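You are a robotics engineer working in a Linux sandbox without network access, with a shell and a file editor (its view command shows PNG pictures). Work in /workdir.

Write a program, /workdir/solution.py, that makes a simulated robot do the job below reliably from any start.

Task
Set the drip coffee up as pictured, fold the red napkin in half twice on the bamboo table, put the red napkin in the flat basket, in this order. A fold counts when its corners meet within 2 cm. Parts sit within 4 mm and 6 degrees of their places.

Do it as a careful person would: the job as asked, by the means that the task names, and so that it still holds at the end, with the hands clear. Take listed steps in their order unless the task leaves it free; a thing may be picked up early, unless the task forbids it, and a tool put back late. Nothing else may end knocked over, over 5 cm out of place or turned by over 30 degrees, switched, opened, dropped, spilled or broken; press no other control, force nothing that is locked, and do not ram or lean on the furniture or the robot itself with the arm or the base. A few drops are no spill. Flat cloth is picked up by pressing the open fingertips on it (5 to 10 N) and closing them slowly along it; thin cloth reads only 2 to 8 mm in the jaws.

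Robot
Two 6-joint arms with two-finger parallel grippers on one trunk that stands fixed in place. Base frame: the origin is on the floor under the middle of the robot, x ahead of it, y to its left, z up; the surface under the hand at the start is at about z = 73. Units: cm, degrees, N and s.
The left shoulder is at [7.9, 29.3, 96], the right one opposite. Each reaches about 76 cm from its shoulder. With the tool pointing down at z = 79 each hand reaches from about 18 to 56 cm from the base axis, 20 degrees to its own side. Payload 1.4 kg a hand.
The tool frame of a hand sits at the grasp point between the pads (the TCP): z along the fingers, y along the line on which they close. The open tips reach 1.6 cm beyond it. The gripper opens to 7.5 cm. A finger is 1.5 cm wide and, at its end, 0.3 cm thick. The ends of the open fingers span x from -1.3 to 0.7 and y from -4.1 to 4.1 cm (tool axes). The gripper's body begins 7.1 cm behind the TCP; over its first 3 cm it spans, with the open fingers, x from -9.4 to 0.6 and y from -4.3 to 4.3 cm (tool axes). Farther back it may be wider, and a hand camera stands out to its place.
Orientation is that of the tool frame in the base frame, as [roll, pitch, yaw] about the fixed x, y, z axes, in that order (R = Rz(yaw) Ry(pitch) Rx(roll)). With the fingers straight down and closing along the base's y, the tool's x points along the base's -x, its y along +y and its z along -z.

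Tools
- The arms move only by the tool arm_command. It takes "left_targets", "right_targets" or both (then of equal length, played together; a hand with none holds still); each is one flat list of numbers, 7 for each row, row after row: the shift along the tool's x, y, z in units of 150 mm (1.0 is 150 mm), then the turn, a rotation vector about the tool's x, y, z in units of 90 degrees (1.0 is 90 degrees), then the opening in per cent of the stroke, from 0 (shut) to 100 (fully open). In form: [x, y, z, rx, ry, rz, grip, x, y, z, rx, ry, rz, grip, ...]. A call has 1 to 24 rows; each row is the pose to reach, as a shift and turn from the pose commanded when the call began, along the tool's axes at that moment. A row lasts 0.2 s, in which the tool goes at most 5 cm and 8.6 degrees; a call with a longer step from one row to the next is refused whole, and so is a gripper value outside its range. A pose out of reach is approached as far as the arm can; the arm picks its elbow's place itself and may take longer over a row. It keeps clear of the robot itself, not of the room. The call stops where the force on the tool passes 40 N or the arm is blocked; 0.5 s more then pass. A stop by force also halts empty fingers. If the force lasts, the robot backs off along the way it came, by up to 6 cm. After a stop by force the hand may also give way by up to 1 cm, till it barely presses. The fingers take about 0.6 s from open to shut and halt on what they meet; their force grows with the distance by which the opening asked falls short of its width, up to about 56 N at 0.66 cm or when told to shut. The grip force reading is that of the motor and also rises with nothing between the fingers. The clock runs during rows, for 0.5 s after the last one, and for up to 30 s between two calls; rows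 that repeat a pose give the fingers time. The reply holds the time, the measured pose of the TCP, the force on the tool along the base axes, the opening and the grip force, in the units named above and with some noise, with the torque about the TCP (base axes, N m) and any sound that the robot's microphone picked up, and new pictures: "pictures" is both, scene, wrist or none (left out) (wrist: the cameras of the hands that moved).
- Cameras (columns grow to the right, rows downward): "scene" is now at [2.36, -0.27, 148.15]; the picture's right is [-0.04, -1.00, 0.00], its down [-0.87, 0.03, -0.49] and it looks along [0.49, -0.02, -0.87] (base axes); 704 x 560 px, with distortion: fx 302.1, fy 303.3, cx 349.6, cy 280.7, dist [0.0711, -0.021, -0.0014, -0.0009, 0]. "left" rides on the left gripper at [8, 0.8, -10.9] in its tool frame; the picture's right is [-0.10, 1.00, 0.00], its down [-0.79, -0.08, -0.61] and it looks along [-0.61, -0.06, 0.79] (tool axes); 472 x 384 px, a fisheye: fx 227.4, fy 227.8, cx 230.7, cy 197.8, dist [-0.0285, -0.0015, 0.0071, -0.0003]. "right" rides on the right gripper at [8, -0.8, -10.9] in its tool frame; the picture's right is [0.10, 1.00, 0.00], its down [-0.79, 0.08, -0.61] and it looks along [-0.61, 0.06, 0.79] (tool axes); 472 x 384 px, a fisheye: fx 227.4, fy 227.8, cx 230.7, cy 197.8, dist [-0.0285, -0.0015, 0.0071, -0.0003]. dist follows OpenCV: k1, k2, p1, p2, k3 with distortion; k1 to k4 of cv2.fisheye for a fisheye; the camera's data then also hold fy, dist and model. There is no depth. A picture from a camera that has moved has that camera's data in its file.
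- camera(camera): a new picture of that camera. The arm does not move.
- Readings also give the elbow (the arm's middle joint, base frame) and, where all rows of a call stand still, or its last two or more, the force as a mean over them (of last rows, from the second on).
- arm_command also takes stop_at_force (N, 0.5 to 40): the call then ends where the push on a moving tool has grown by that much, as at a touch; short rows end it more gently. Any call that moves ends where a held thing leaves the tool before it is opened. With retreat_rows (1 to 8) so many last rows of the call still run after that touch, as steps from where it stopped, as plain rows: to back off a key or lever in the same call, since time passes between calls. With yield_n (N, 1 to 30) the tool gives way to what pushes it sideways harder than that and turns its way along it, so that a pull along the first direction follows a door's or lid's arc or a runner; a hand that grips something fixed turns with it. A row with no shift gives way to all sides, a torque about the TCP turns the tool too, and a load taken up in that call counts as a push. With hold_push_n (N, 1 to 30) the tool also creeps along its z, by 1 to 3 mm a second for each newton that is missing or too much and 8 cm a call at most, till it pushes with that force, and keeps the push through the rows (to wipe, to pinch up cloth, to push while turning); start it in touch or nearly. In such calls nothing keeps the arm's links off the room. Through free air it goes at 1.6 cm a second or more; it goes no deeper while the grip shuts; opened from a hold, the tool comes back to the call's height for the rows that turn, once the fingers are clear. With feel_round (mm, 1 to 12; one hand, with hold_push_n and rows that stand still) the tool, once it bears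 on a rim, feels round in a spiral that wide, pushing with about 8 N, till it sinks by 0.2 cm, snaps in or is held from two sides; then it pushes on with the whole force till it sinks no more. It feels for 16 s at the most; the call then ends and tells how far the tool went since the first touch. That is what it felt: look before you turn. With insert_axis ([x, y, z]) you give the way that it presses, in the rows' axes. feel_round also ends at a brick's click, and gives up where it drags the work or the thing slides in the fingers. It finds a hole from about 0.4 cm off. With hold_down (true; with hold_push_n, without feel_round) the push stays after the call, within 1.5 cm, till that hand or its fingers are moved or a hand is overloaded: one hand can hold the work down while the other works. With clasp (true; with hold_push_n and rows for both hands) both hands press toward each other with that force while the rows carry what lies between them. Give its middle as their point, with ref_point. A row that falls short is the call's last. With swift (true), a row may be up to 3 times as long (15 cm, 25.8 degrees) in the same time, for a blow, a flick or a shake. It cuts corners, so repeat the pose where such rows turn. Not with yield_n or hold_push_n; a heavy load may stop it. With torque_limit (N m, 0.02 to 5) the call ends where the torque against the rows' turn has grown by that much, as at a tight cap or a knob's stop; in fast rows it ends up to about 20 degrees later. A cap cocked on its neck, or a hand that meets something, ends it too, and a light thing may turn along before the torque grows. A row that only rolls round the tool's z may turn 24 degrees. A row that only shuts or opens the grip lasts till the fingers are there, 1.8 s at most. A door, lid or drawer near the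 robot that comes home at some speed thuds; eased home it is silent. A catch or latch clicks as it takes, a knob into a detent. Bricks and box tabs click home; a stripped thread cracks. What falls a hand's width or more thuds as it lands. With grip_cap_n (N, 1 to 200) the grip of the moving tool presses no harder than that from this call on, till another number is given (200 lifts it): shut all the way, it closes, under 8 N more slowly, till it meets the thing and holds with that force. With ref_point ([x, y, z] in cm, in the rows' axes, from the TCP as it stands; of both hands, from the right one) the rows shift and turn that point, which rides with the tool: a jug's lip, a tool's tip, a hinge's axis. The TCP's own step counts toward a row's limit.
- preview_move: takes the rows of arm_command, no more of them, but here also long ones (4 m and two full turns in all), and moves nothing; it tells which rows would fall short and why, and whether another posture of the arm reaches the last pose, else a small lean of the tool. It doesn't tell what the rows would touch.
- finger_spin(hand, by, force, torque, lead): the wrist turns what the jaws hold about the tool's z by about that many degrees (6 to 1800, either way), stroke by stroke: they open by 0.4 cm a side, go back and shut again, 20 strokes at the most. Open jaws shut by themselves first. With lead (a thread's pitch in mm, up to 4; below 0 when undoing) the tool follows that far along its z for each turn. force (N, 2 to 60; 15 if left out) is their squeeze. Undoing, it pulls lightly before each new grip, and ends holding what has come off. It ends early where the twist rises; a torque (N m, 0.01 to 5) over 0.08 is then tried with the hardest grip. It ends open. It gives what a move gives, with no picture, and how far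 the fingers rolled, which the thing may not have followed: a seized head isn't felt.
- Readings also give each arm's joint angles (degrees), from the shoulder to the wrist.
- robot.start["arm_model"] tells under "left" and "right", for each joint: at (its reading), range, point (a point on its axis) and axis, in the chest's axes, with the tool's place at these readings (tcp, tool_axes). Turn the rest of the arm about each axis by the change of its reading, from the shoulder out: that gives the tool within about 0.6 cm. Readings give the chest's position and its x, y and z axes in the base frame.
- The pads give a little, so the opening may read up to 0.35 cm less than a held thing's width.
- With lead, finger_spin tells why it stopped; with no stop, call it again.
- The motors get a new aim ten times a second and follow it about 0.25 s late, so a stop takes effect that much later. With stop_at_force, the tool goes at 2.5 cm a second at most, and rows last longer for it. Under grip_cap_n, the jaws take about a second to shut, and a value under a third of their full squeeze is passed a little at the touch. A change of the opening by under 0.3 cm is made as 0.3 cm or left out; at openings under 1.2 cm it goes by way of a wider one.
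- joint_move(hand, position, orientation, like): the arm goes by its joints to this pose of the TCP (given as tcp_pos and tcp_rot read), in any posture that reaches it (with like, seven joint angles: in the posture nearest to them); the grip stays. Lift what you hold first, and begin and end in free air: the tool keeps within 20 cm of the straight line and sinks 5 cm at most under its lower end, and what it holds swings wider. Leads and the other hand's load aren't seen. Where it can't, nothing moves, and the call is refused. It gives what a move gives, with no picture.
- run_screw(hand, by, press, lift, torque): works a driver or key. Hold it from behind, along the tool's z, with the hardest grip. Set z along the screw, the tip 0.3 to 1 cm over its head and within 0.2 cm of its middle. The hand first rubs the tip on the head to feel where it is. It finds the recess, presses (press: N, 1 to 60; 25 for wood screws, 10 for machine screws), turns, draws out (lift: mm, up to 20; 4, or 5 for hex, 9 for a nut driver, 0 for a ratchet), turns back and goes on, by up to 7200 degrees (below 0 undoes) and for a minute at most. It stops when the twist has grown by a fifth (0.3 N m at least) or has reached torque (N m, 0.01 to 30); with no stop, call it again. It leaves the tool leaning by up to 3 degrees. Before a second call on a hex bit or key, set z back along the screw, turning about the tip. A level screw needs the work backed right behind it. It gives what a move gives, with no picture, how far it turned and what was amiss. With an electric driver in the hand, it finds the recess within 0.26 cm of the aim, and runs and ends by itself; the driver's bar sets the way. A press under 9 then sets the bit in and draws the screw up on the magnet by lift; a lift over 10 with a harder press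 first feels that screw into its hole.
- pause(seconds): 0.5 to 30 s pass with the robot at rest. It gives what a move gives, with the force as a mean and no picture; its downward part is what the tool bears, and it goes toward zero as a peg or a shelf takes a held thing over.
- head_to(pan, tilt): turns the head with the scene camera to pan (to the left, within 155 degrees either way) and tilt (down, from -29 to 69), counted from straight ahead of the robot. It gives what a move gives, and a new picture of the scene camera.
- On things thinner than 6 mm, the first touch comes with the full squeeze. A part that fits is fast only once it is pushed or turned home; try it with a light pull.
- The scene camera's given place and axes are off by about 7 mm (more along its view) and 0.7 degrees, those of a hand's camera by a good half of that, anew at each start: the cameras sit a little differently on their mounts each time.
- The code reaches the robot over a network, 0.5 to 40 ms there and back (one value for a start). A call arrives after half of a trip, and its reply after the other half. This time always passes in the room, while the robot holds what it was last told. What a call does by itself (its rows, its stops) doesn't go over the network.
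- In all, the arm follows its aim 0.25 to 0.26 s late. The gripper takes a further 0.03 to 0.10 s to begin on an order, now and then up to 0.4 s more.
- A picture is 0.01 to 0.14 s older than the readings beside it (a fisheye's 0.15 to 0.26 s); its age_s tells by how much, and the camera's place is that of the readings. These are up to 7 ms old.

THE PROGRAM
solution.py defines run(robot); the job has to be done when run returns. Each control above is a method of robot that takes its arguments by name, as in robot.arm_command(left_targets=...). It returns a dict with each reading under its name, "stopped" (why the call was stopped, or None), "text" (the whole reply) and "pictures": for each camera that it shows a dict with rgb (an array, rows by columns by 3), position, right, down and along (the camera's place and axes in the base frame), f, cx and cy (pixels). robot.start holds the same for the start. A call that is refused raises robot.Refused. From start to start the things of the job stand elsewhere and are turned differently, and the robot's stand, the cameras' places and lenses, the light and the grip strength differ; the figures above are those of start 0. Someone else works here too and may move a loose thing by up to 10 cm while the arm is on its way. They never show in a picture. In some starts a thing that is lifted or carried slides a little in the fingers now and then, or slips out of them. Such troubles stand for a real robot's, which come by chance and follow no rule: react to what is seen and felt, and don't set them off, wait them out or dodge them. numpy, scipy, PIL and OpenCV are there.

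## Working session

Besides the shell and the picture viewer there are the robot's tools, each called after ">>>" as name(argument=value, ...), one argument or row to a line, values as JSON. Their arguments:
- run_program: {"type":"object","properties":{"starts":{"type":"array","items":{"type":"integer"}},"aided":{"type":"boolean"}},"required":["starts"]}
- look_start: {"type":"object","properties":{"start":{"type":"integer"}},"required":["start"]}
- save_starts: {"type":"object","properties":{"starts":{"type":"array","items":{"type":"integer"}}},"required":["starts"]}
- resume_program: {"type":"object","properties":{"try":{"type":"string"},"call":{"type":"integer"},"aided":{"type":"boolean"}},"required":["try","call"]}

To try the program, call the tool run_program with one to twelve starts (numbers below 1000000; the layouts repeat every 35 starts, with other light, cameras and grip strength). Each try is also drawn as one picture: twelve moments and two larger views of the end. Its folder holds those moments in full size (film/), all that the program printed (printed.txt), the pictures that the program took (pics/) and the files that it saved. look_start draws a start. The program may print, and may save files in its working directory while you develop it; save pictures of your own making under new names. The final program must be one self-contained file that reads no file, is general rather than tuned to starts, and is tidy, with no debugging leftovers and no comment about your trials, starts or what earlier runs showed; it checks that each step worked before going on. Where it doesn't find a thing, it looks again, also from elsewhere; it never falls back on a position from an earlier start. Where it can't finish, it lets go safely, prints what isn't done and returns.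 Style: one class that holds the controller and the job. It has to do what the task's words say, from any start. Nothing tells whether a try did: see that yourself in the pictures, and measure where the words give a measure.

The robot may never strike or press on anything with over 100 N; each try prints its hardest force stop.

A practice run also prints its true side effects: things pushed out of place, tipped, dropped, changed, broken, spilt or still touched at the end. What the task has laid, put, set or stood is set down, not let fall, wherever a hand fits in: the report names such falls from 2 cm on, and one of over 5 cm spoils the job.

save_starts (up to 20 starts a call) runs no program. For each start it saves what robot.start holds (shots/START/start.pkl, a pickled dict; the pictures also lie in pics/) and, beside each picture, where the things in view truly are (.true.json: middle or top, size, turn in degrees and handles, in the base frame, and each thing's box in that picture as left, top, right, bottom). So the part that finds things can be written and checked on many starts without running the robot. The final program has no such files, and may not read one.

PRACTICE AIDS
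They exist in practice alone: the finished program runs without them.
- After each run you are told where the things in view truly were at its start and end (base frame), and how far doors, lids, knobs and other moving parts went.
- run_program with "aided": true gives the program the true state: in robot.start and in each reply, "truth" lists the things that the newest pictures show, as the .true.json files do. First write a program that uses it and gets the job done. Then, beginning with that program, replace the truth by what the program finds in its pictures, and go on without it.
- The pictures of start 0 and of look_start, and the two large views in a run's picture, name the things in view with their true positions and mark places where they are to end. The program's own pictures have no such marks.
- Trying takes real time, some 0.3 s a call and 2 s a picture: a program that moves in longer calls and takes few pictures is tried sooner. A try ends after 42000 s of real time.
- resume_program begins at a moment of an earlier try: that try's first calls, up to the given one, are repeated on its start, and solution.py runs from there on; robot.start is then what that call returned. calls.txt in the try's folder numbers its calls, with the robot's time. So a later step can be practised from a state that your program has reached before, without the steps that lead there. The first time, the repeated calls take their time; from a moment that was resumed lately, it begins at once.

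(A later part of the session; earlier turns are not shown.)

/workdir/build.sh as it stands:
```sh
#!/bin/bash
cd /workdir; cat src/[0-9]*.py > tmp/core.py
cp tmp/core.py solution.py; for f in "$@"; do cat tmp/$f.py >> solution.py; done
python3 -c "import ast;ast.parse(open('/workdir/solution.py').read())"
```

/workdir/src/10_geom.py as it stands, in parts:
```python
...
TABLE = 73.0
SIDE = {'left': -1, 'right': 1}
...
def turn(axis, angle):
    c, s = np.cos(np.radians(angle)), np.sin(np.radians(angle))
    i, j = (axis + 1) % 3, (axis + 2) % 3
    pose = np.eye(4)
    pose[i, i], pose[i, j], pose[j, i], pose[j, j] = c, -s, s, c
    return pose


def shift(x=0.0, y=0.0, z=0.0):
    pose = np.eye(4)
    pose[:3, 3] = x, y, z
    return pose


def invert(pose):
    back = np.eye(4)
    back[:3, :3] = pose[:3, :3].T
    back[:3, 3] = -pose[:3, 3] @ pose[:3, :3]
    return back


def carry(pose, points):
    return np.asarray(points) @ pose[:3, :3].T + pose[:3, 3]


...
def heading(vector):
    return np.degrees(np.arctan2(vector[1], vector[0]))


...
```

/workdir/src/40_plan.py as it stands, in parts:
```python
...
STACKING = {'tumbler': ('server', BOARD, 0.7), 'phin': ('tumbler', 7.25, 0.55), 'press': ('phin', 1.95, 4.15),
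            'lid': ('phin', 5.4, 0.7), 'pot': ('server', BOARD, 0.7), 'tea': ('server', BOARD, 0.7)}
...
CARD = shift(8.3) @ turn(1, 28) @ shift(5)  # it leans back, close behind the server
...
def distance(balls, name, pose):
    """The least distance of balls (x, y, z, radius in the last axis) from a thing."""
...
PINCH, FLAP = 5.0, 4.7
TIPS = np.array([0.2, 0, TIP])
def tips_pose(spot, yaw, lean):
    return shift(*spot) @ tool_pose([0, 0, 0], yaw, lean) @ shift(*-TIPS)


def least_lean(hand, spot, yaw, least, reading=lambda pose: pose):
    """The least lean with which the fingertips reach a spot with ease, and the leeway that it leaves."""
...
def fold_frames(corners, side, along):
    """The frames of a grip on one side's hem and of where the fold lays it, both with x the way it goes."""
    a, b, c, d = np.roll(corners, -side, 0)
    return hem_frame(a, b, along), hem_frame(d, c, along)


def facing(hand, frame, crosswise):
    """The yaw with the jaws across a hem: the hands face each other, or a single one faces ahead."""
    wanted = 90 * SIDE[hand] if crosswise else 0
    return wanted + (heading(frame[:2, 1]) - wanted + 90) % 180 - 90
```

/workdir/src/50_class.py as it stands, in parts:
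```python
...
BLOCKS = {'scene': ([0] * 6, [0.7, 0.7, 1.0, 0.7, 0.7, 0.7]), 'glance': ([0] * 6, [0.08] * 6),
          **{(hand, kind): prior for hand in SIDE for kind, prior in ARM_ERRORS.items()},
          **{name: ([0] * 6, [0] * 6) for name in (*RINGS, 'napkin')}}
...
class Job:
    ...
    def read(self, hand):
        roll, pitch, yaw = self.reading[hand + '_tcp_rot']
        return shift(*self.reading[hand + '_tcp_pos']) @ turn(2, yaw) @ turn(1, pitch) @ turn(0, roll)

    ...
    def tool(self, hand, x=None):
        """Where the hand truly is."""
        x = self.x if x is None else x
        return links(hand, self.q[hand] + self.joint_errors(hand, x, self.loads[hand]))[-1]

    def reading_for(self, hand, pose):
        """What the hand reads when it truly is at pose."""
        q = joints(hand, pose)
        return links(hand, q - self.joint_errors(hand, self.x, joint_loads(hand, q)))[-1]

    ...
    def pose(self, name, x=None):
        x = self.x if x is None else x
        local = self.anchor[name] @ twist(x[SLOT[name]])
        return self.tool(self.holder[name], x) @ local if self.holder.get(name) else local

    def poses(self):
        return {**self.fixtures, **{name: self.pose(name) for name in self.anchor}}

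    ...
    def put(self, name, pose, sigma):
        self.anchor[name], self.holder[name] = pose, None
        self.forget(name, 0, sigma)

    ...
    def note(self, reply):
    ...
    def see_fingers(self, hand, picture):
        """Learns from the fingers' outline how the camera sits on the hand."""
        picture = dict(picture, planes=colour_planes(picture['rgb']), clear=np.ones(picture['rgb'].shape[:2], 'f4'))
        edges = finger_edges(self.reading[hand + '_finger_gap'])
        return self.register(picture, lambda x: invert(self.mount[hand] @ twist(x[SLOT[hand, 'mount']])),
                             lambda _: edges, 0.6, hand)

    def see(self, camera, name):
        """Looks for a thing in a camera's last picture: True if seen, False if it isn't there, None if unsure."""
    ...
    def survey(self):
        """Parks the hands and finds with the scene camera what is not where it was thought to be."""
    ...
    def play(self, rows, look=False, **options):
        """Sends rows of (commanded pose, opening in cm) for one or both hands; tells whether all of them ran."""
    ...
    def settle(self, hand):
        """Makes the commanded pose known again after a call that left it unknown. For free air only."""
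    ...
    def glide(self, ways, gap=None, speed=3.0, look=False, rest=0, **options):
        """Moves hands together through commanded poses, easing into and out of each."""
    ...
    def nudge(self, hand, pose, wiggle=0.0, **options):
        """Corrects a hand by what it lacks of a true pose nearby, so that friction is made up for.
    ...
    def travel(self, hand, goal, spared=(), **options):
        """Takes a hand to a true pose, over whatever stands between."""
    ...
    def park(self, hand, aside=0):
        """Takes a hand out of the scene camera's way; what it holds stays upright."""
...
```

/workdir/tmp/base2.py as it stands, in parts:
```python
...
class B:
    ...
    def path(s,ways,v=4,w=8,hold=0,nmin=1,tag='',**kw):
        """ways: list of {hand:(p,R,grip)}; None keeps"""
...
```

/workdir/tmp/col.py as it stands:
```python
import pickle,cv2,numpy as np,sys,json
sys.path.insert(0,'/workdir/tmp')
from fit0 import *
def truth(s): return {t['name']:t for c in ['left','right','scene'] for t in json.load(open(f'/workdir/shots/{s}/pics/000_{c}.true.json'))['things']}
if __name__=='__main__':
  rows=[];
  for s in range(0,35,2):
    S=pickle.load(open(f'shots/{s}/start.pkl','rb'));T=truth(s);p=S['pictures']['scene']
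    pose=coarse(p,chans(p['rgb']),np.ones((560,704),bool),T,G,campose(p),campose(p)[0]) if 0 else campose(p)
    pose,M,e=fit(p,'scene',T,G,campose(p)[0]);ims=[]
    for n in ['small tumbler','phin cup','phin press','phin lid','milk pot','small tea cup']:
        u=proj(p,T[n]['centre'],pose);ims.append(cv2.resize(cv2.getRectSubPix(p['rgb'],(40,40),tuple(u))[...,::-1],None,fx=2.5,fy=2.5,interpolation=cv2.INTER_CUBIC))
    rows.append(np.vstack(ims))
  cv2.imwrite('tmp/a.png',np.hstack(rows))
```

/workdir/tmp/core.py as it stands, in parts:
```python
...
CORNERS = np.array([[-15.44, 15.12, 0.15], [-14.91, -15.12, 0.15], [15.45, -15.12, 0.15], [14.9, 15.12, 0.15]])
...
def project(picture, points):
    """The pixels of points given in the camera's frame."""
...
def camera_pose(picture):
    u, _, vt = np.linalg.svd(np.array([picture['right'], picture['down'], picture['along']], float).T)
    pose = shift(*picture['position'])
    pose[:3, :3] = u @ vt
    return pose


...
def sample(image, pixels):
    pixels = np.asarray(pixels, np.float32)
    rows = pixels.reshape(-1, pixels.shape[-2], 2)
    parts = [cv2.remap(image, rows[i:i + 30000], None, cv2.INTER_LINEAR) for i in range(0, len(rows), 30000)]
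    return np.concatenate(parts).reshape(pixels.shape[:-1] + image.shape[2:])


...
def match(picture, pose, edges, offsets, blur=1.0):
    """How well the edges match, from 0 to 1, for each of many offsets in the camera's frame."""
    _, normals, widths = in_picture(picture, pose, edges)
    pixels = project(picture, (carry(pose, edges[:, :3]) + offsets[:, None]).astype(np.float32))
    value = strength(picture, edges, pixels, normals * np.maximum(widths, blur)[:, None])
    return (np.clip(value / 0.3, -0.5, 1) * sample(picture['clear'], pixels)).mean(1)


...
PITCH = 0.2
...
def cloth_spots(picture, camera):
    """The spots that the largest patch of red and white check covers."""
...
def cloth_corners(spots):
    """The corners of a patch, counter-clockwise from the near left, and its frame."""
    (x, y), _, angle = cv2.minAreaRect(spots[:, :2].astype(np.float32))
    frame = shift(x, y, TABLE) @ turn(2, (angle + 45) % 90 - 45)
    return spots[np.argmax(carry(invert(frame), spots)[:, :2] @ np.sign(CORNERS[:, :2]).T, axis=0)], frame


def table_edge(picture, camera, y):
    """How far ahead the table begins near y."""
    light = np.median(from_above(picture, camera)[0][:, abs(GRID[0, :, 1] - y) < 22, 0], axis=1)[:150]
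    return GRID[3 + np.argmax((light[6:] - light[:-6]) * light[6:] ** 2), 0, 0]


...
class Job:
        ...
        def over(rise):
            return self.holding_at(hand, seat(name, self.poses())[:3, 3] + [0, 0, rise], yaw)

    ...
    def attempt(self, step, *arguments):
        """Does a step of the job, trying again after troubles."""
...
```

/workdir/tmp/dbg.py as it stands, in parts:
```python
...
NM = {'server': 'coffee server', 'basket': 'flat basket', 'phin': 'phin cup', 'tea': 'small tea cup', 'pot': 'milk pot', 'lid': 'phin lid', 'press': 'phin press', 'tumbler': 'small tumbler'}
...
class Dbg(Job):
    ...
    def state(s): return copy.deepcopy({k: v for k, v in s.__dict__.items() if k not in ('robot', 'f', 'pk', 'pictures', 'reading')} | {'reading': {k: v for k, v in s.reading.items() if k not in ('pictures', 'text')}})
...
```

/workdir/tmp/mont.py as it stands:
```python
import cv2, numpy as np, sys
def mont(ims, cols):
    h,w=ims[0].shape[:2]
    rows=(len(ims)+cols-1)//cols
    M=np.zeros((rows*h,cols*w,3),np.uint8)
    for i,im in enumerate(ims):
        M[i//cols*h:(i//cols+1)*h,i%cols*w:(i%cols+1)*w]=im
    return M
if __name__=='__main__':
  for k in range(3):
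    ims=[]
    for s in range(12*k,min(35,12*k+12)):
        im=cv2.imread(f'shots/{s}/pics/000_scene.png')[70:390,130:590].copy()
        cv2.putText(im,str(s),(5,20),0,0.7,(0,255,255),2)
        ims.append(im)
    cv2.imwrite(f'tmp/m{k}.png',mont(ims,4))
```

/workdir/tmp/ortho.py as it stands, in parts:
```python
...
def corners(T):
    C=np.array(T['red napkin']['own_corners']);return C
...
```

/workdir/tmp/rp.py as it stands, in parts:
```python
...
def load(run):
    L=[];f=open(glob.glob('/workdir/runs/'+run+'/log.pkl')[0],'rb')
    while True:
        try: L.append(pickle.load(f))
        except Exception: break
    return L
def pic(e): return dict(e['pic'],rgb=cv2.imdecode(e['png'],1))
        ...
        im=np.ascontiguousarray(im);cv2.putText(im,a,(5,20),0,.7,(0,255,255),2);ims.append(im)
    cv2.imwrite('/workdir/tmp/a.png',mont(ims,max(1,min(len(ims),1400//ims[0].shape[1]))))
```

```bash
cd /workdir; cat >> src/40_plan.py <<'E'


def plan_first_fold(corners, edge, poses):
    """The side to take, each hand's grip on it, and the shift of the napkin that brings the rest into reach."""
    plans = []
    for side, way in ((0, -1), (2, 1)):
        grips = {hand: way * SIDE[hand] * (15.1 - 2.2) for hand in SIDE}
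        for pull, aside in itertools.product(range(0, 26, 2), (0, 0.2, 0.4)):
            move = np.array([way * pull, -aside * pull, 0])
            half = (corners + move)[[side - 1, side - 2]]
            half = np.vstack([half, half + (corners[side] - corners[side - 1]) / 2])
            merit = min(half[:, 0].min() - edge - 2, 0) - 0.02 * pull - 0.5 * aside
            merit += min(min(distance(np.column_stack([half, [0] * 4]), name, poses[name]) for name in ('server', 'basket')) - 3, 0)
            for hand, along in grips.items():
                start, end = fold_frames(corners, side, along)
                end = shift(*move) @ end
                for frame, x, z in ((start, PINCH / 2, 0), (end, -23, 7), (end, -FLAP, 1)):
                    lean, slack = least_lean(hand, carry(frame, [x, 0, z]), facing(hand, frame, True), 10)
                    merit += min(slack - 3, 0) - lean / 30
            plans.append((merit, side, grips, move))
    return max(plans, key=lambda plan: plan[0])[1:]
E
cat > src/70_napkin.py <<'E'

    # ------------------------------------------------------------ the napkin

    def find_napkin(self):
        """Finds the napkin's corners and the table's edge in the last picture of the scene."""
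        picture, eye = self.pictures['scene'], self.eye('scene')
        spots = cloth_spots(picture, eye)
        if len(spots) * PITCH ** 2 < 100:
            raise RuntimeError('not found: napkin')
        self.corners, frame = cloth_corners(spots)
        self.edge = table_edge(picture, eye, frame[1, 3])
        return spots

    def find_open_napkin(self):
        spots = self.find_napkin()
        for quarter in range(4):
            yaw = heading(self.corners[2:].sum(0) - self.corners[:2].sum(0)) + 90 * quarter
            self.put('napkin', shift(*spots[:, :2].mean(0), TABLE) @ turn(2, yaw), [0.5, 0.5, 0.02, 0.1, 0.1, 2])
            if self.see('scene', 'napkin'):
                self.corners = np.roll(carry(self.pose('napkin'), CORNERS), quarter, 0)
                return
        del self.anchor['napkin']

    def spot_corners(self, hands, which, within=3.0):
        """Corrects these corners of the napkin by the last pictures of the hands, where they show them."""
        for i in which:
            corner = self.corners[i % 4]
            diagonal = sum((corner - other) / norm(corner - other) for other in self.corners[[i % 4 - 1, i % 4 - 3]])
            hand = min(hands, key=lambda hand: norm(self.eye(hand)[:3, 3] - corner))
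            picture, eye = self.pictures[hand], self.eye(hand)
            spots = cloth_spots(picture, eye)
            spots = spots[norm(spots - corner, axis=1) < within + 1]
            if len(spots):
                best = spots[np.argmax(spots @ diagonal)]
                around = best + [0.7 * turn(2, angle)[:3, 0] for angle in range(0, 360, 45)]
                if norm(best - corner) < within and sample(picture['clear'], project(picture, carry(invert(eye), around))).min() > 0.9:
                    self.corners[i % 4] = best + 0.15 * diagonal

    def reach(self, hand, frame, x, z, both):
        """The hand's pose with its fingertips at x and z in a hem's frame."""
        spot, yaw = carry(frame, [x, 0, z]), facing(hand, frame, both)
        return tips_pose(spot, yaw, least_lean(hand, spot, yaw, 10 * both, lambda pose: self.reading_for(hand, pose))[0])

    def sweep(self, frames, *spots, **options):
        """Moves the hands' fingertips through spots (x, z), each in its own hem's frame."""
        ways = {hand: [self.reading_for(hand, self.reach(hand, frame, x, z, len(frames) > 1)) for x, z in spots]
                for hand, frame in frames.items()}
        if not self.glide(ways, **options):
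            raise RuntimeError('the arms did not get to where they were sent')

    def pinch(self, side, grips):
        """Gathers the hem of one side between the fingers of each hand, and lifts it a little."""
        def frames():
            return {hand: fold_frames(self.corners, side, along)[0] for hand, along in grips.items()}

        both, middle = len(grips) > 1, FLAP - PINCH / 2
        for hand in grips:
            self.travel(hand, self.reach(hand, frames()[hand], middle, 11, both), gap=PINCH, look=True)
        for height in (4.5, 1.0):
            self.spot_corners(grips, (side, side + 1))
            self.sweep(frames(), (middle, height), speed=2.0, look=True)
        self.anchor.pop('napkin', None)
        self.spot_corners(grips, (side, side + 1), 1.0)
        for hand, frame in frames().items():
            goal = self.reach(hand, frame, middle, 0.6, both)
            if norm((goal - self.tool(hand))[:2, 3]) > 0.25:
                self.nudge(hand, goal)
        self.play({hand: [(self.aim[hand], PINCH)] * 6 for hand in grips}, hold_push_n=7, grip_cap_n=200)
        self.pinched = {hand: carry(invert(frame) @ self.tool(hand), TIPS) for hand, frame in frames().items()}
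        for _ in range(4):
            gaps = {hand: self.reading[hand + '_finger_gap'] for hand in grips}
            shares = [*np.linspace(0, 1, int(max(gaps.values()) / V['step']) + 2)[1:], 1]
            if self.play({hand: [(shift(*frame[:3, 0] * share * gaps[hand] / 2 * V['still']) @ self.aim[hand], gaps[hand] * (1 - share))
                                 for share in shares] for hand, frame in frames().items()}, look=True, hold_push_n=7):
                break
        self.glide({hand: [shift(z=5) @ self.aim[hand]] for hand in grips}, gap=0, speed=1.2, look=True)
        for hand in grips:
            self.settle(hand)
        if min(self.reading[hand + '_finger_gap'] for hand in grips) < 0.09:
            raise RuntimeError('the fingers did not catch the napkin')

    def lay(self, frames, floor=0.0):
        """Lets the gathered hem fall out of the jaws and wipes it over."""
        for hand, frame in frames.items():
            goal = self.reach(hand, frame, -FLAP, floor + V['low'], len(frames) > 1)
            for _ in range(2):
                if abs(goal - self.tool(hand))[:3, 3].max() > 0.25:
                    self.nudge(hand, goal, look=True)
        self.glide({hand: [self.aim[hand]] for hand in frames}, gap=V['open'], rest=4, look=True)
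        if V['wipe']:
            self.glide({hand: [shift(*frame[:3, 0] * V['wipe']) @ shift(z=0.3) @ self.aim[hand]] for hand, frame in frames.items()}, speed=1.0, look=True)
        self.sweep(frames, (V['wipe'] - FLAP, floor + 8), speed=2.0, look=True)

    def fold(self, side, grips, move=None):
        def ends():
            return {hand: fold_frames(self.corners, side, along)[1] for hand, along in grips.items()}

        self.pinch(side, grips)
        if move is not None:
            self.corners = self.corners + move
            self.sweep(ends(), (-23, 7), speed=1.5, look=True)
            self.spot_corners(grips, (side + 2, side + 3), 7)
        for way in ([(-21, 7), (-15, 9.5)], [(-10, 6.5)], [(-6.5, 3)], [(-FLAP, V['low'])]):
            self.sweep(ends(), *way, speed=1.5, look=True)
            self.spot_corners(grips, (side + 2, side + 3))
        self.lay(ends())

    def first_fold(self):
        self.survey()
        self.find_open_napkin()
        self.fold(*plan_first_fold(self.corners, self.edge, self.poses()))

    def second_fold(self):
        self.survey()
        self.find_napkin()
        self.fold(3, {'left': 0.0})

    def stow(self):
        self.survey()
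        self.find_napkin()
        self.pinch(1, {'right': 0.0})
        start = fold_frames(self.corners, 1, 0.0)[0]
        basket = self.pose('basket')
        end = basket @ turn(2, -90 * round((heading(basket[:2, 0]) + 90) / 90)) @ shift(7.5)
        self.sweep({'right': start}, (FLAP + 4, 8), (FLAP + 6, 16), speed=1.5, look=True)
        self.sweep({'right': end}, (-17, 16), speed=2.0, look=True)
        self.sweep({'right': end}, (-14, 11), (-10, 6.5), (-6.5, 3.4), (-FLAP, 0.4 + V['low']), speed=1.5, look=True)
        self.lay({'right': end}, 0.4)
        self.survey()
E
cat > tmp/x2.py <<'E'

import os
K=os.getcwd().split('start')[-1]
V=dict(step=.4,still=1,low=1.0,open=5,wipe=0)
V.update(VARS.get(int(K.split('_')[0]),{}))
def tc(s):
    C=np.array(s.truth['red napkin']['own_corners']);return C
_obs=Dbg.observe
def obs(s,c,p):
    r=_obs(s,c,p)
    if 'red napkin' in s.truth and hasattr(s,'corners'):
        C=tc(s);s.P('    NAP',s.nobs-1,c[0],'0>3',C[0]-C[3],'1>2',C[1]-C[2],'3>2',C[3]-C[2],'0>1',C[0]-C[1],'FR',C[2],'FL',C[3],s.truth['red napkin'].get('lies_open'))
    return r
Dbg.observe=obs
def wrap(name):
    f=getattr(Job,name)
    def g(s,*a,**k):
        r=f(s,*a,**k)
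        if name=='spot_corners': s.P('    corners',s.corners[:,:2].ravel())
        else: s.P('==',name,'done',getattr(s,'pinched',''))
        return r
    setattr(Dbg,name,g)
for n in ('spot_corners','pinch','lay'): wrap(n)
def exp(s):
    s.P(V)
    if s.reading['clock']<1:
        for hand in SIDE: s.see_fingers(hand, s.robot.start['pictures'][hand])
        s.attempt(s.survey);s.fixtures['card'] = shift(*s.pose('server')[:3, 3]) @ CARD
        for name in STACKING: s.attempt(s.place, name)
        for hand in SIDE: s.park(hand)
        s.P('COFFEE DONE at call',s.n);pickle.dump(s.state(),open('coffee.pkl','wb'))
    s.first_fold();s.second_fold();s.stow()
Dbg.run=exp
_init=Dbg.__init__
def init(s,robot):
    if robot.start['clock']<1: return _init(s,robot)
    import glob
    s.f = open('out.txt', 'w'); s.pk = open('log.pkl', 'wb');s.robot=robot;s.pictures={}
    d=sorted(glob.glob('/workdir/runs/*_start%s/coffee.pkl'%K.split('_')[0]))[-1];st=pickle.load(open(d,'rb'));s.__dict__.update(st);s.nobs=0;s.t0=time.time()
    k=len(BLOCKS)*6-len(s.x);s.x=np.pad(s.x,(0,k));s.spread=np.pad(s.spread,(0,k));s.note(robot.start);s.n=0
    for h in SIDE: s.aim[h]=s.read(h);s.gap[h]=s.reading[h+'_finger_gap'];s.adrift.add(h)
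Dbg.__init__=init
E
python3 - <<'E'
import sys;sys.path.insert(0,'/workdir/tmp')
from rp import *
for k in (41,47,49,56):
    L=load('015_start%d'%k);st=L[-1]['state'];st['placed']=list(STACKING);pickle.dump(st,open('/workdir/runs/015_start%d/coffee.pkl'%k,'wb'))
    print(k,L[-1]['n'],open('/workdir/runs/015_start%d/calls.txt'%k).read().split('\n')[-2])
E
echo "VARS={41:{},47:dict(wipe=4),49:dict(still=0),56:dict(wipe=4,open=3,still=0)}" > tmp/vars.py; ./build.sh dbg vars x2; cat > tmp/pf.py <<'E'
from rp import *
from col import truth
import time
for s in (0,5,7,8,13,18,22,26,28,29):
    T=truth(s);C=np.array(T['red napkin']['own_corners']);e=T.get('bamboo table',{'top':[70]})['top'][0]-35.3
    P={n:shift(*T[NM[n]]['centre'][:2],73)@turn(2,T[NM[n]]['yaw']) for n in ('server','basket')}
    t=time.time();r=plan_first_fold(C,e,P);print(s,r[0],r[2],'far',C[2:,0]+r[2][0],'e',e,'%.1fs'%(time.time()-t))
E
cd tmp; python3 pf.py
```

```text
41 155 156 378.3 s arm_command
47 151 152 351.6 s arm_command
49 138 139 321.1 s arm_command
56 127 128 274.4 s arm_command
0 0 [-12   0   0] far [50.1 48.6] e 24.700000000000003 0.6s
5 0 [-20   0   0] far [52.8 53.8] e 34.7 0.8s
7 2 [2 0 0] far [53.3 55. ] e 19.700000000000003 0.6s
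8 0 [-8  0  0] far [50.4 48.4] e 19.700000000000003 0.5s
13 0 [-16.   -6.4   0. ] far [48.7 48.9] e 29.700000000000003 0.8s
18 0 [-20.  -8.   0.] far [54.1 52.4] e 34.7 0.9s
22 0 [-18.   -7.2   0. ] far [53.1 56.1] e 34.7 0.8s
26 0 [-2  0  0] far [53.5 54.1] e 24.700000000000003 0.4s
28 0 [-20.  -8.   0.] far [48.2 48.8] e 29.700000000000003 0.9s
29 2 [0 0 0] far [52.5 52.1] e 19.700000000000003 0.7s
```

>>> resume_program(
  try="015_start41",
  call=156,
  aided=true,
)

```text
start 41: the program ran to its end; ended at 525 s after 62 calls; force stops 0; side effects: none; picture: runs/017_start41/film.png
truly, at the start (base frame, cm): coffee server middle [56.1, -22.8, 73.9], turned -94.0 degrees; small tumbler middle [38.5, -13.8, 76.9], turned -152.0 degrees; phin cup middle [31.0, -23.6, 76.0], turned -172.0 degrees; phin press middle [29.7, -13.2, 75.0], turned -174.0 degrees; phin lid middle [42.5, -23.5, 74.5], turned -86.0 degrees; milk pot middle [33.9, -31.6, 75.3], turned -95.0 degrees; small tea cup middle [42.5, -32.3, 75.1], turned -91.0 degrees; red napkin middle [45.2, 7.6, 73.0], its own corners [[29.3, 23.1, 73.1], [29.8, -7.2, 73.1], [60.2, -7.3, 73.1], [59.6, 23.0, 73.1]], 100% lying open; bamboo table top [60.0, 21.5, 73.0], turned -90.0 degrees; guest basket top [42.6, -47.4, 73.4], turned -85.0 degrees; flat basket middle [42.6, -47.4, 74.2], turned -85.0 degrees
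truly, at the end (base frame, cm): coffee server middle [56.2, -22.8, 73.9], turned -94.0 degrees; small tumbler middle [56.4, -19.0, 78.1], turned -166.0 degrees; phin cup middle [56.5, -18.9, 84.5], turned 136.0 degrees; phin lid middle [56.4, -18.9, 88.4], turned -83.0 degrees; milk pot middle [59.4, -27.8, 76.5], turned 19.0 degrees; small tea cup middle [52.4, -27.3, 76.3], turned -55.0 degrees; red napkin middle [43.0, -43.8, 75.1], its own corners [[43.3, -52.7, 73.7], [46.2, -50.9, 73.5], [52.4, -37.8, 75.7], [49.0, -52.2, 73.8]], 26% lying open; bamboo table top [60.0, 21.5, 73.0], turned -90.0 degrees; guest basket top [42.6, -47.4, 73.4], turned -85.0 degrees; flat basket middle [42.6, -47.4, 74.2], turned -85.0 degrees; teal t-shirt middle [51.6, 50.5, 73.2], its own corners (two of the hem, then the upper outer ends) [[29.7, 32.3, 73.2], [27.3, 65.5, 73.2], [61.3, 76.5, 73.3], [64.8, 26.2, 73.3]], the middle of its top edge [71.8, 52.0, 73.2], 100% lying open
```

```bash
cd /workdir; ls runs | tail -3
```

```text
016_start55
016_start57
017_start41
```

```bash
cd /workdir; cat > tmp/nl.py <<'E'
import sys,re,glob
run=sys.argv[1];a=int(sys.argv[2]) if len(sys.argv)>2 else 0;b=int(sys.argv[3]) if len(sys.argv)>3 else 9999
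def sq(s): return re.sub(r'(?<![\d])0\.(?=\d)','.',re.sub(r'\s+',' ',s).replace('[ ','[').replace(' ]',']'))
def r1(s): return re.sub(r'-?\d+\.\d+',lambda m:'%.1f'%float(m[0]),s)
n=0;pend=''
for l in open(glob.glob('/workdir/runs/'+run+'/out.txt')[0]).read().split('\n'):
    m=re.match(r'#(\d+) t(\d+) w\d+ (\S*) (\w) (\d+) (\[.*?\]) lag (\[.*?\]) F (\[.*?\]) gap (\S+) (\S+) ?(.*)',l)
    if m:
        n=int(m[1])
        if a<=n<=b and 'park' not in m[3]: print(m[1],m[3].split('>')[-1],m[4],sq(r1(m[6])),'g'+m[9],m[11][:70],pend)
        pend=''
    elif 'NAP' in l: 
        if not pend or 's 0>3' in l: pend=sq(r1(l)).replace('NAP ','o')
        if 's 0>3' in l and a<=n<=b: print(pend);pend=''
    elif 'corners' in l:
        if 'c' in sys.argv and a<=n<=b: print(sq(r1(l)))
    elif l.strip() and not l.startswith('  obs') and a<=n<=b: print(sq(r1(l)).replace('array','')[:200])
E
python3 tmp/nl.py 017_start41 0 99 | grep -v ' r \[.*g[0-9.]* *$' | cut -c1-190
```

```text
{'step': .4, 'still': 1, 'low': 1.0, 'open': 5, 'wipe': 0}
2 travel l [21.9 40.9 100.0] g7.5  
5 travel l [32.9 21.5 86.6] g5.0   o1 l 0>3 [-30.3 .1 0.] 1>2 [-30.4 .1 0.] 3>2 [-.6 30.3 0.] 0>1 [-.5 30.3 0.] FR [60.2 -7.3 73.1] FL [59.6 23. 73.1] 1.0
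9 travel r [32.9 -4.8 85.8] g4.98   o2 r 0>3 [-30.3 .1 0.] 1>2 [-30.4 .1 0.] 3>2 [-.6 30.3 0.] 0>1 [-.5 30.3 0.] FR [60.2 -7.3 73.1] FL [59.6 23. 73.1] 1.0
10 sweep l [32.0 21.6 79.] g5.0   o3 l 0>3 [-30.3 .1 0.] 1>2 [-30.4 .1 0.] 3>2 [-.6 30.3 0.] 0>1 [-.5 30.3 0.] FR [60.2 -7.3 73.1] FL [59.6 23. 73.1] 1.0
11 sweep l [32.2 21.4 75.6] g5.0   o5 l 0>3 [-30.3 .1 0.] 1>2 [-30.4 .1 0.] 3>2 [-.6 30.3 0.] 0>1 [-.5 30.3 0.] FR [60.2 -7.3 73.1] FL [59.6 23. 73.1] 1.0
12 pinch l [32.1 21.3 75.0] g5.02  
13 pinch l [34.3 21.1 75.0] g0.21   o7 l 0>3 [-26.8 -.6 .4] 1>2 [-26.8 1.9 -.1] 3>2 [-.5 30.3 0.] 0>1 [-.5 27.8 .5] FR [59.8 -7.2 73.1] FL [59.3 23.1 73.1] 1.0
14 pinch l [34.3 21.2 79.0] g0.21   o9 l 0>3 [-26.7 -.5 4.4] 1>2 [-26. 1.6 2.6] 3>2 [-.3 30.3 0.] 0>1 [-1. 28.2 1.8] FR [59.6 -7.3 73.1] FL [59.3 23. 73.1] .9
== pinch done {'left': ([2.2, .0, .4]), 'right': ([2.3, .3 , .0])}
17 sweep l [31.4 21.1 81.6] g0.21   o11 l 0>3 [-25.3 .1 7.1] 1>2 [-24.1 1.7 6.2] 3>2 [.1 30.3 0.] 0>1 [-1.1 28.7 .9] FR [54.8 -8.2 73.1] FL [54.9 22.1 73.1] .9
18 sweep l [40.3 21.1 84.1] g0.21   o13 l 0>3 [-16.4 .3 9.4] 1>2 [-16.3 2.1 9.] 3>2 [.1 30.3 0.] 0>1 [0. 28.5 .4] FR [54.8 -8.2 73.1] FL [54.9 22.1 73.1] .6
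19 sweep l [45.6 20.5 81.3] g0.21   o15 l 0>3 [-11.1 -.3 6.3] 1>2 [-10.6 1.3 6.2] 3>2 [0. 30.3 0.] 0>1 [-.5 28.7 .1] FR [54.8 -8.2 73.1] FL [54.8 22.1 73.1] .6
20 sweep l [49.6 20.2 77.8] g0.21   o17 l 0>3 [-7.4 -.5 2.7] 1>2 [-7.6 1.2 2.8] 3>2 [-.1 30.2 0.] 0>1 [.1 28.5 -.1] FR [54.9 -8.2 73.1] FL [54.8 22. 73.1] .6
21 sweep l [51.9 20.2 76.] g0.21   o19 l 0>3 [-5. -.1 .8] 1>2 [-5.7 1.1 .9] 3>2 [-.3 30. 0.] 0>1 [.4 28.8 -.1] FR [55. -8.3 73.1] FL [54.7 21.7 73.1] .5
22 nudge l [51.9 20.2 75.8] g0.21   o21 l 0>3 [-5. -.1 .5] 1>2 [-5.7 1.1 .9] 3>2 [-.4 30. 0.] 0>1 [.3 28.8 -.4] FR [55. -8.3 73.1] FL [54.6 21.7 73.1] .5
23 lay l [51.8 20.2 75.8] g5.0   o22 l 0>3 [-5.1 -.5 1.7] 1>2 [-6.6 .2 .2] 3>2 [-2.1 30.2 0.] 0>1 [-.6 29.5 1.5] FR [55.2 -8. 73.1] FL [53.1 22.2 73.1] .5
24 sweep l [51.6 20.3 82.2] g5.0   o24 l 0>3 [-6. -.6 1.1] 1>2 [-6.6 .1 .2] 3>2 [-2.2 30.2 0.] 0>1 [-1.6 29.5 .9] FR [55.3 -8. 73.1] FL [53.1 22.2 73.1] .5
== lay done {'left': ([2.2, .0, .4]), 'right': ([2.3, .3 , .0])}
 o26 s 0>3 [-6. -.6 1.1] 1>2 [-6.6 .1 .2] 3>2 [-2.2 30.2 0.] 0>1 [-1.6 29.5 .9] FR [55.3 -8. 73.1] FL [53.1 22.2 73.1] .5
28 travel l [47.7 19.6 85.7] g5.0   o27 l 0>3 [-6. -.6 1.1] 1>2 [-6.6 .1 .2] 3>2 [-2.2 30.2 0.] 0>1 [-1.6 29.5 .9] FR [55.3 -8. 73.1] FL [53.1 22.2 73.1] .5
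29 sweep l [48.0 19.6 79.4] g5.0   o28 l 0>3 [-6. -.6 1.1] 1>2 [-6.6 .1 .2] 3>2 [-2.2 30.2 0.] 0>1 [-1.6 29.5 .9] FR [55.3 -8. 73.1] FL [53.1 22.2 73.1] .5
30 sweep l [48.0 19.9 75.9] g5.0   o29 l 0>3 [-6.1 -.6 1.2] 1>2 [-6.6 .1 .2] 3>2 [-2.2 30.2 0.] 0>1 [-1.7 29.5 1.] FR [55.3 -8. 73.1] FL [53.1 22.2 73.1] .5
31 nudge l [48.3 19.9 75.4] g5.0  
32 pinch l [48.3 19.8 75.3] g5.0  
33 pinch l [48.8 18.2 75.4] g0.76   o30 l 0>3 [-3.5 -4.2 3.] 1>2 [-6.8 .2 .2] 3>2 [-3.6 29.3 .7] 0>1 [-.3 24.9 3.5] FR [55.3 -7.6 73.1] FL [51.7 21.7 73.8] .5
34 pinch l [48.5 18.0 77.7] g0.69   o31 l 0>3 [-3.7 -3.4 3.4] 1>2 [-6.8 .2 .2] 3>2 [-3.6 28.7 2.9] 0>1 [-.5 25.1 6.1] FR [55.3 -7.6 73.1] FL [51.7 21.1 76.] .5
== pinch done {'left': ([2.4, -.1, .7])}
36 sweep l [47.2 7.8 84.3] g0.69   o32 l 0>3 [-3.5 -3.4 3.2] 1>2 [-6.3 -.2 .2] 3>2 [-5.6 18.3 9.4] 0>1 [-2.8 15.1 12.4] FR [55.5 -7.4 73.1] FL [49.9 10.9 82.5] .3
37 sweep l [47.9 2.2 80.9] g0.69   o33 l 0>3 [-3.7 -3.7 2.8] 1>2 [-6.2 -.2 .2] 3>2 [-5.3 13.1 6.9] 0>1 [-2.8 9.6 9.5] FR [55.5 -7.4 73.1] FL [50.2 5.7 80.] .3
38 sweep l [48.6 -1.4 77.7] g0.69   o34 l 0>3 [-3.6 -3.8 2.] 1>2 [-6.3 -.3 .3] 3>2 [-4.8 9.6 4.8] 0>1 [-2.1 6.1 6.5] FR [55.6 -7.4 73.1] FL [50.8 2.2 77.9] .3
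39 sweep l [48.8 -2.8 75.9] g0.69   o35 l 0>3 [-3.7 -3.8 1.8] 1>2 [-6.2 -.4 .5] 3>2 [-4.7 8.3 3.3] 0>1 [-2.2 4.9 4.6] FR [55.6 -7.5 73.1] FL [50.9 .8 76.4] .3
40 nudge l [48.7 -3.3 75.5] g0.71   o36 l 0>3 [-3.5 -3.8 1.4] 1>2 [-6.2 -.4 .5] 3>2 [-5.1 8.1 3.3] 0>1 [-2.4 4.7 4.2] FR [55.6 -7.7 73.1] FL [50.5 .4 76.4] .3
41 lay l [48.7 -3.4 75.2] g5.04   o37 l 0>3 [-6. -.4 1.] 1>2 [-6.2 -.3 .5] 3>2 [-2.2 1.9 2.4] 0>1 [-2. 1.8 2.9] FR [55.6 -7.8 73.1] FL [53.4 -5.9 75.5] .3
42 sweep l [48.5 -3.4 82.2] g5.04   o38 l 0>3 [-5.2 -1.7 0.] 1>2 [-6.1 -.4 .3] 3>2 [-2.2 1.1 .3] 0>1 [-1.3 -.2 0.] FR [55.6 -7.8 73.1] FL [53.4 -6.7 73.4] .3
== lay done {'left': ([2.4, -.1, .7])}
 o39 s 0>3 [-5.2 -1.7 0.] 1>2 [-6.1 -.4 .3] 3>2 [-2.2 1.1 .3] 0>1 [-1.3 -.2 0.] FR [55.6 -7.8 73.1] FL [53.4 -6.7 73.4] .3
47 travel r [48.8 -6.0 86.0] g5.0   o40 r 0>3 [-5.2 -1.7 0.] 1>2 [-6.1 -.4 .3] 3>2 [-2.2 1.1 .3] 0>1 [-1.3 -.2 0.] FR [55.6 -7.8 73.1] FL [53.4 -6.7 73.4] .3
48 sweep r [48.9 -5.8 79.6] g5.0   o41 r 0>3 [-5.2 -1.7 0.] 1>2 [-6.1 -.4 .3] 3>2 [-2.2 1.1 .3] 0>1 [-1.3 -.2 0.] FR [55.6 -7.8 73.1] FL [53.4 -6.7 73.4] .3
49 sweep r [48.7 -5.8 75.9] g5.0   o42 r 0>3 [-5.2 -1.7 0.] 1>2 [-6.1 -.4 .3] 3>2 [-2.2 1.1 .3] 0>1 [-1.3 -.2 0.] FR [55.6 -7.8 73.1] FL [53.4 -6.7 73.4] .3
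51 pinch r [49.0 -4.4 74.7] g0.29   o43 r 0>3 [-4.9 1.9 -.9] 1>2 [-6.3 1.2 1.3] 3>2 [-2.8 1.4 2.2] 0>1 [-1.4 2.1 0.] FR [55.1 -8.3 73.1] FL [52.3 -6.9 75.3] .2
52 pinch r [48.7 -3.9 77.4] g0.27   o44 r 0>3 [-5.1 1.7 -.8] 1>2 [-6.5 1.2 2.6] 3>2 [-2.9 2.1 4.7] 0>1 [-1.5 2.6 1.3] FR [55.1 -8.3 73.1] FL [52.2 -6.2 77.8] .2
== pinch done {'right': ([2.4, -.1, .1])}
54 sweep r [47.1 2.4 90.2] g0.27   o45 r 0>3 [-5.8 -1.3 -2.9] 1>2 [-3.4 10.2 16.7] 3>2 [.3 12.8 19.2] 0>1 [-2.1 1.3 -.4] FR [51.3 -9.7 73.2] FL [51.6 3.1 92.4] .2
55 sweep r [43.3 -37.1 90.8] g0.27   o46 r 0>3 [-6.6 -.4 -.7] 1>2 [-8.7 -2.3 14.4] 3>2 [-4. -.5 15.4] 0>1 [-1.9 1.4 .3] FR [52. -36.8 75.7] FL [48. -37.3 91.1] .1
57 sweep r [44.3 -49.4 76.1] g0.27   o47 r 0>3 [-6.5 .7 -.3] 1>2 [-6.3 -13.3 -2.2] 3>2 [-3.5 -12.8 .4] 0>1 [-3.7 1.2 2.3] FR [52.4 -37.7 75.7] FL [48.9 -50.5 76.1] .2
58 nudge r [44.4 -49.8 75.8] g0.27   o48 r 0>3 [-6.4 .8 -.4] 1>2 [-6.3 -13.3 -2.2] 3>2 [-3.4 -13.2 .2] 0>1 [-3.5 .9 2.] FR [52.4 -37.8 75.7] FL [49. -51. 75.9] .2
59 lay r [44.4 -49.9 75.8] g5.02   o49 r 0>3 [-5.7 -.6 -.2] 1>2 [-6.2 -13.1 -2.2] 3>2 [-3.4 -14.3 -1.9] 0>1 [-2.9 -1.8 .1] FR [52.4 -37.8 75.7] FL [49. -52.1 73.8] .3
60 sweep r [44.4 -49.8 82.8] g5.02   o50 r 0>3 [-5.7 -.5 -.1] 1>2 [-6.2 -13.1 -2.2] 3>2 [-3.4 -14.4 -1.9] 0>1 [-2.9 -1.8 .2] FR [52.4 -37.8 75.7] FL [49. -52.2 73.8] .3
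== lay done {'right': ([2.4, -.1, .1])}
 o51 s 0>3 [-5.7 -.5 -.1] 1>2 [-6.2 -13.1 -2.2] 3>2 [-3.4 -14.4 -1.9] 0>1 [-2.9 -1.8 .2] FR [52.4 -37.8 75.7] FL [49. -52.2 73.8] .3
END 62 7.5
```

View /workdir/runs/017_start41/film.png

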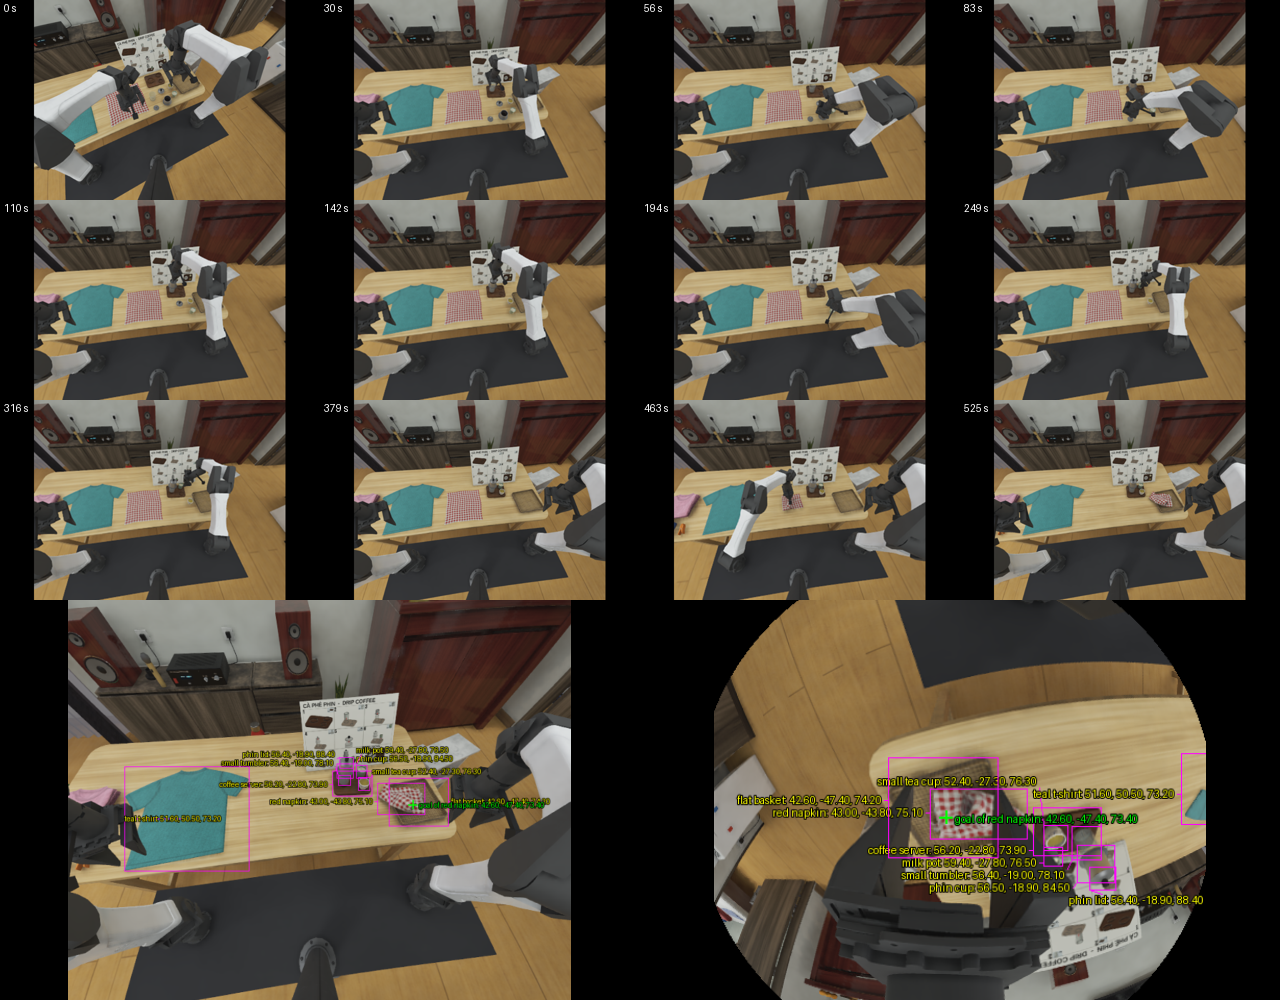

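```bash
cd /workdir; cat > tmp/ov.py <<'E'
# ov.py run cols scale obs... : raw crops (wrist turned upright; scene cropped round the napkin)
from rp import *
L=load(sys.argv[1]);sc=float(sys.argv[3]);ims=[]
for a in sys.argv[4:]:
    e=L[int(a)];p=pic(e);im=p['rgb'][...,::-1]
    if e['cam']=='scene':
        u=project(p,carry(invert(camera_pose(p)),e['state']['truth']['red napkin']['centre']))
        im=cv2.resize(cv2.getRectSubPix(np.ascontiguousarray(im),(140,90),tuple(u)),(280,180),interpolation=cv2.INTER_CUBIC)
    else: im=im[70:250,90:370][::-1,::-1]
    im=cv2.resize(im,None,fx=sc,fy=sc,interpolation=cv2.INTER_CUBIC);cv2.putText(im,a+e['cam'][0],(3,14),0,.5,(0,255,255),1);ims.append(im)
cv2.imwrite('/workdir/tmp/a.png',mont(ims,int(sys.argv[2])))
E
cd tmp; python3 ov.py 017_start41 4 1.25 7 8 19 20 22 23 24 25 26 30 31 36 37 38 39 43
```

```text
(no output)
```

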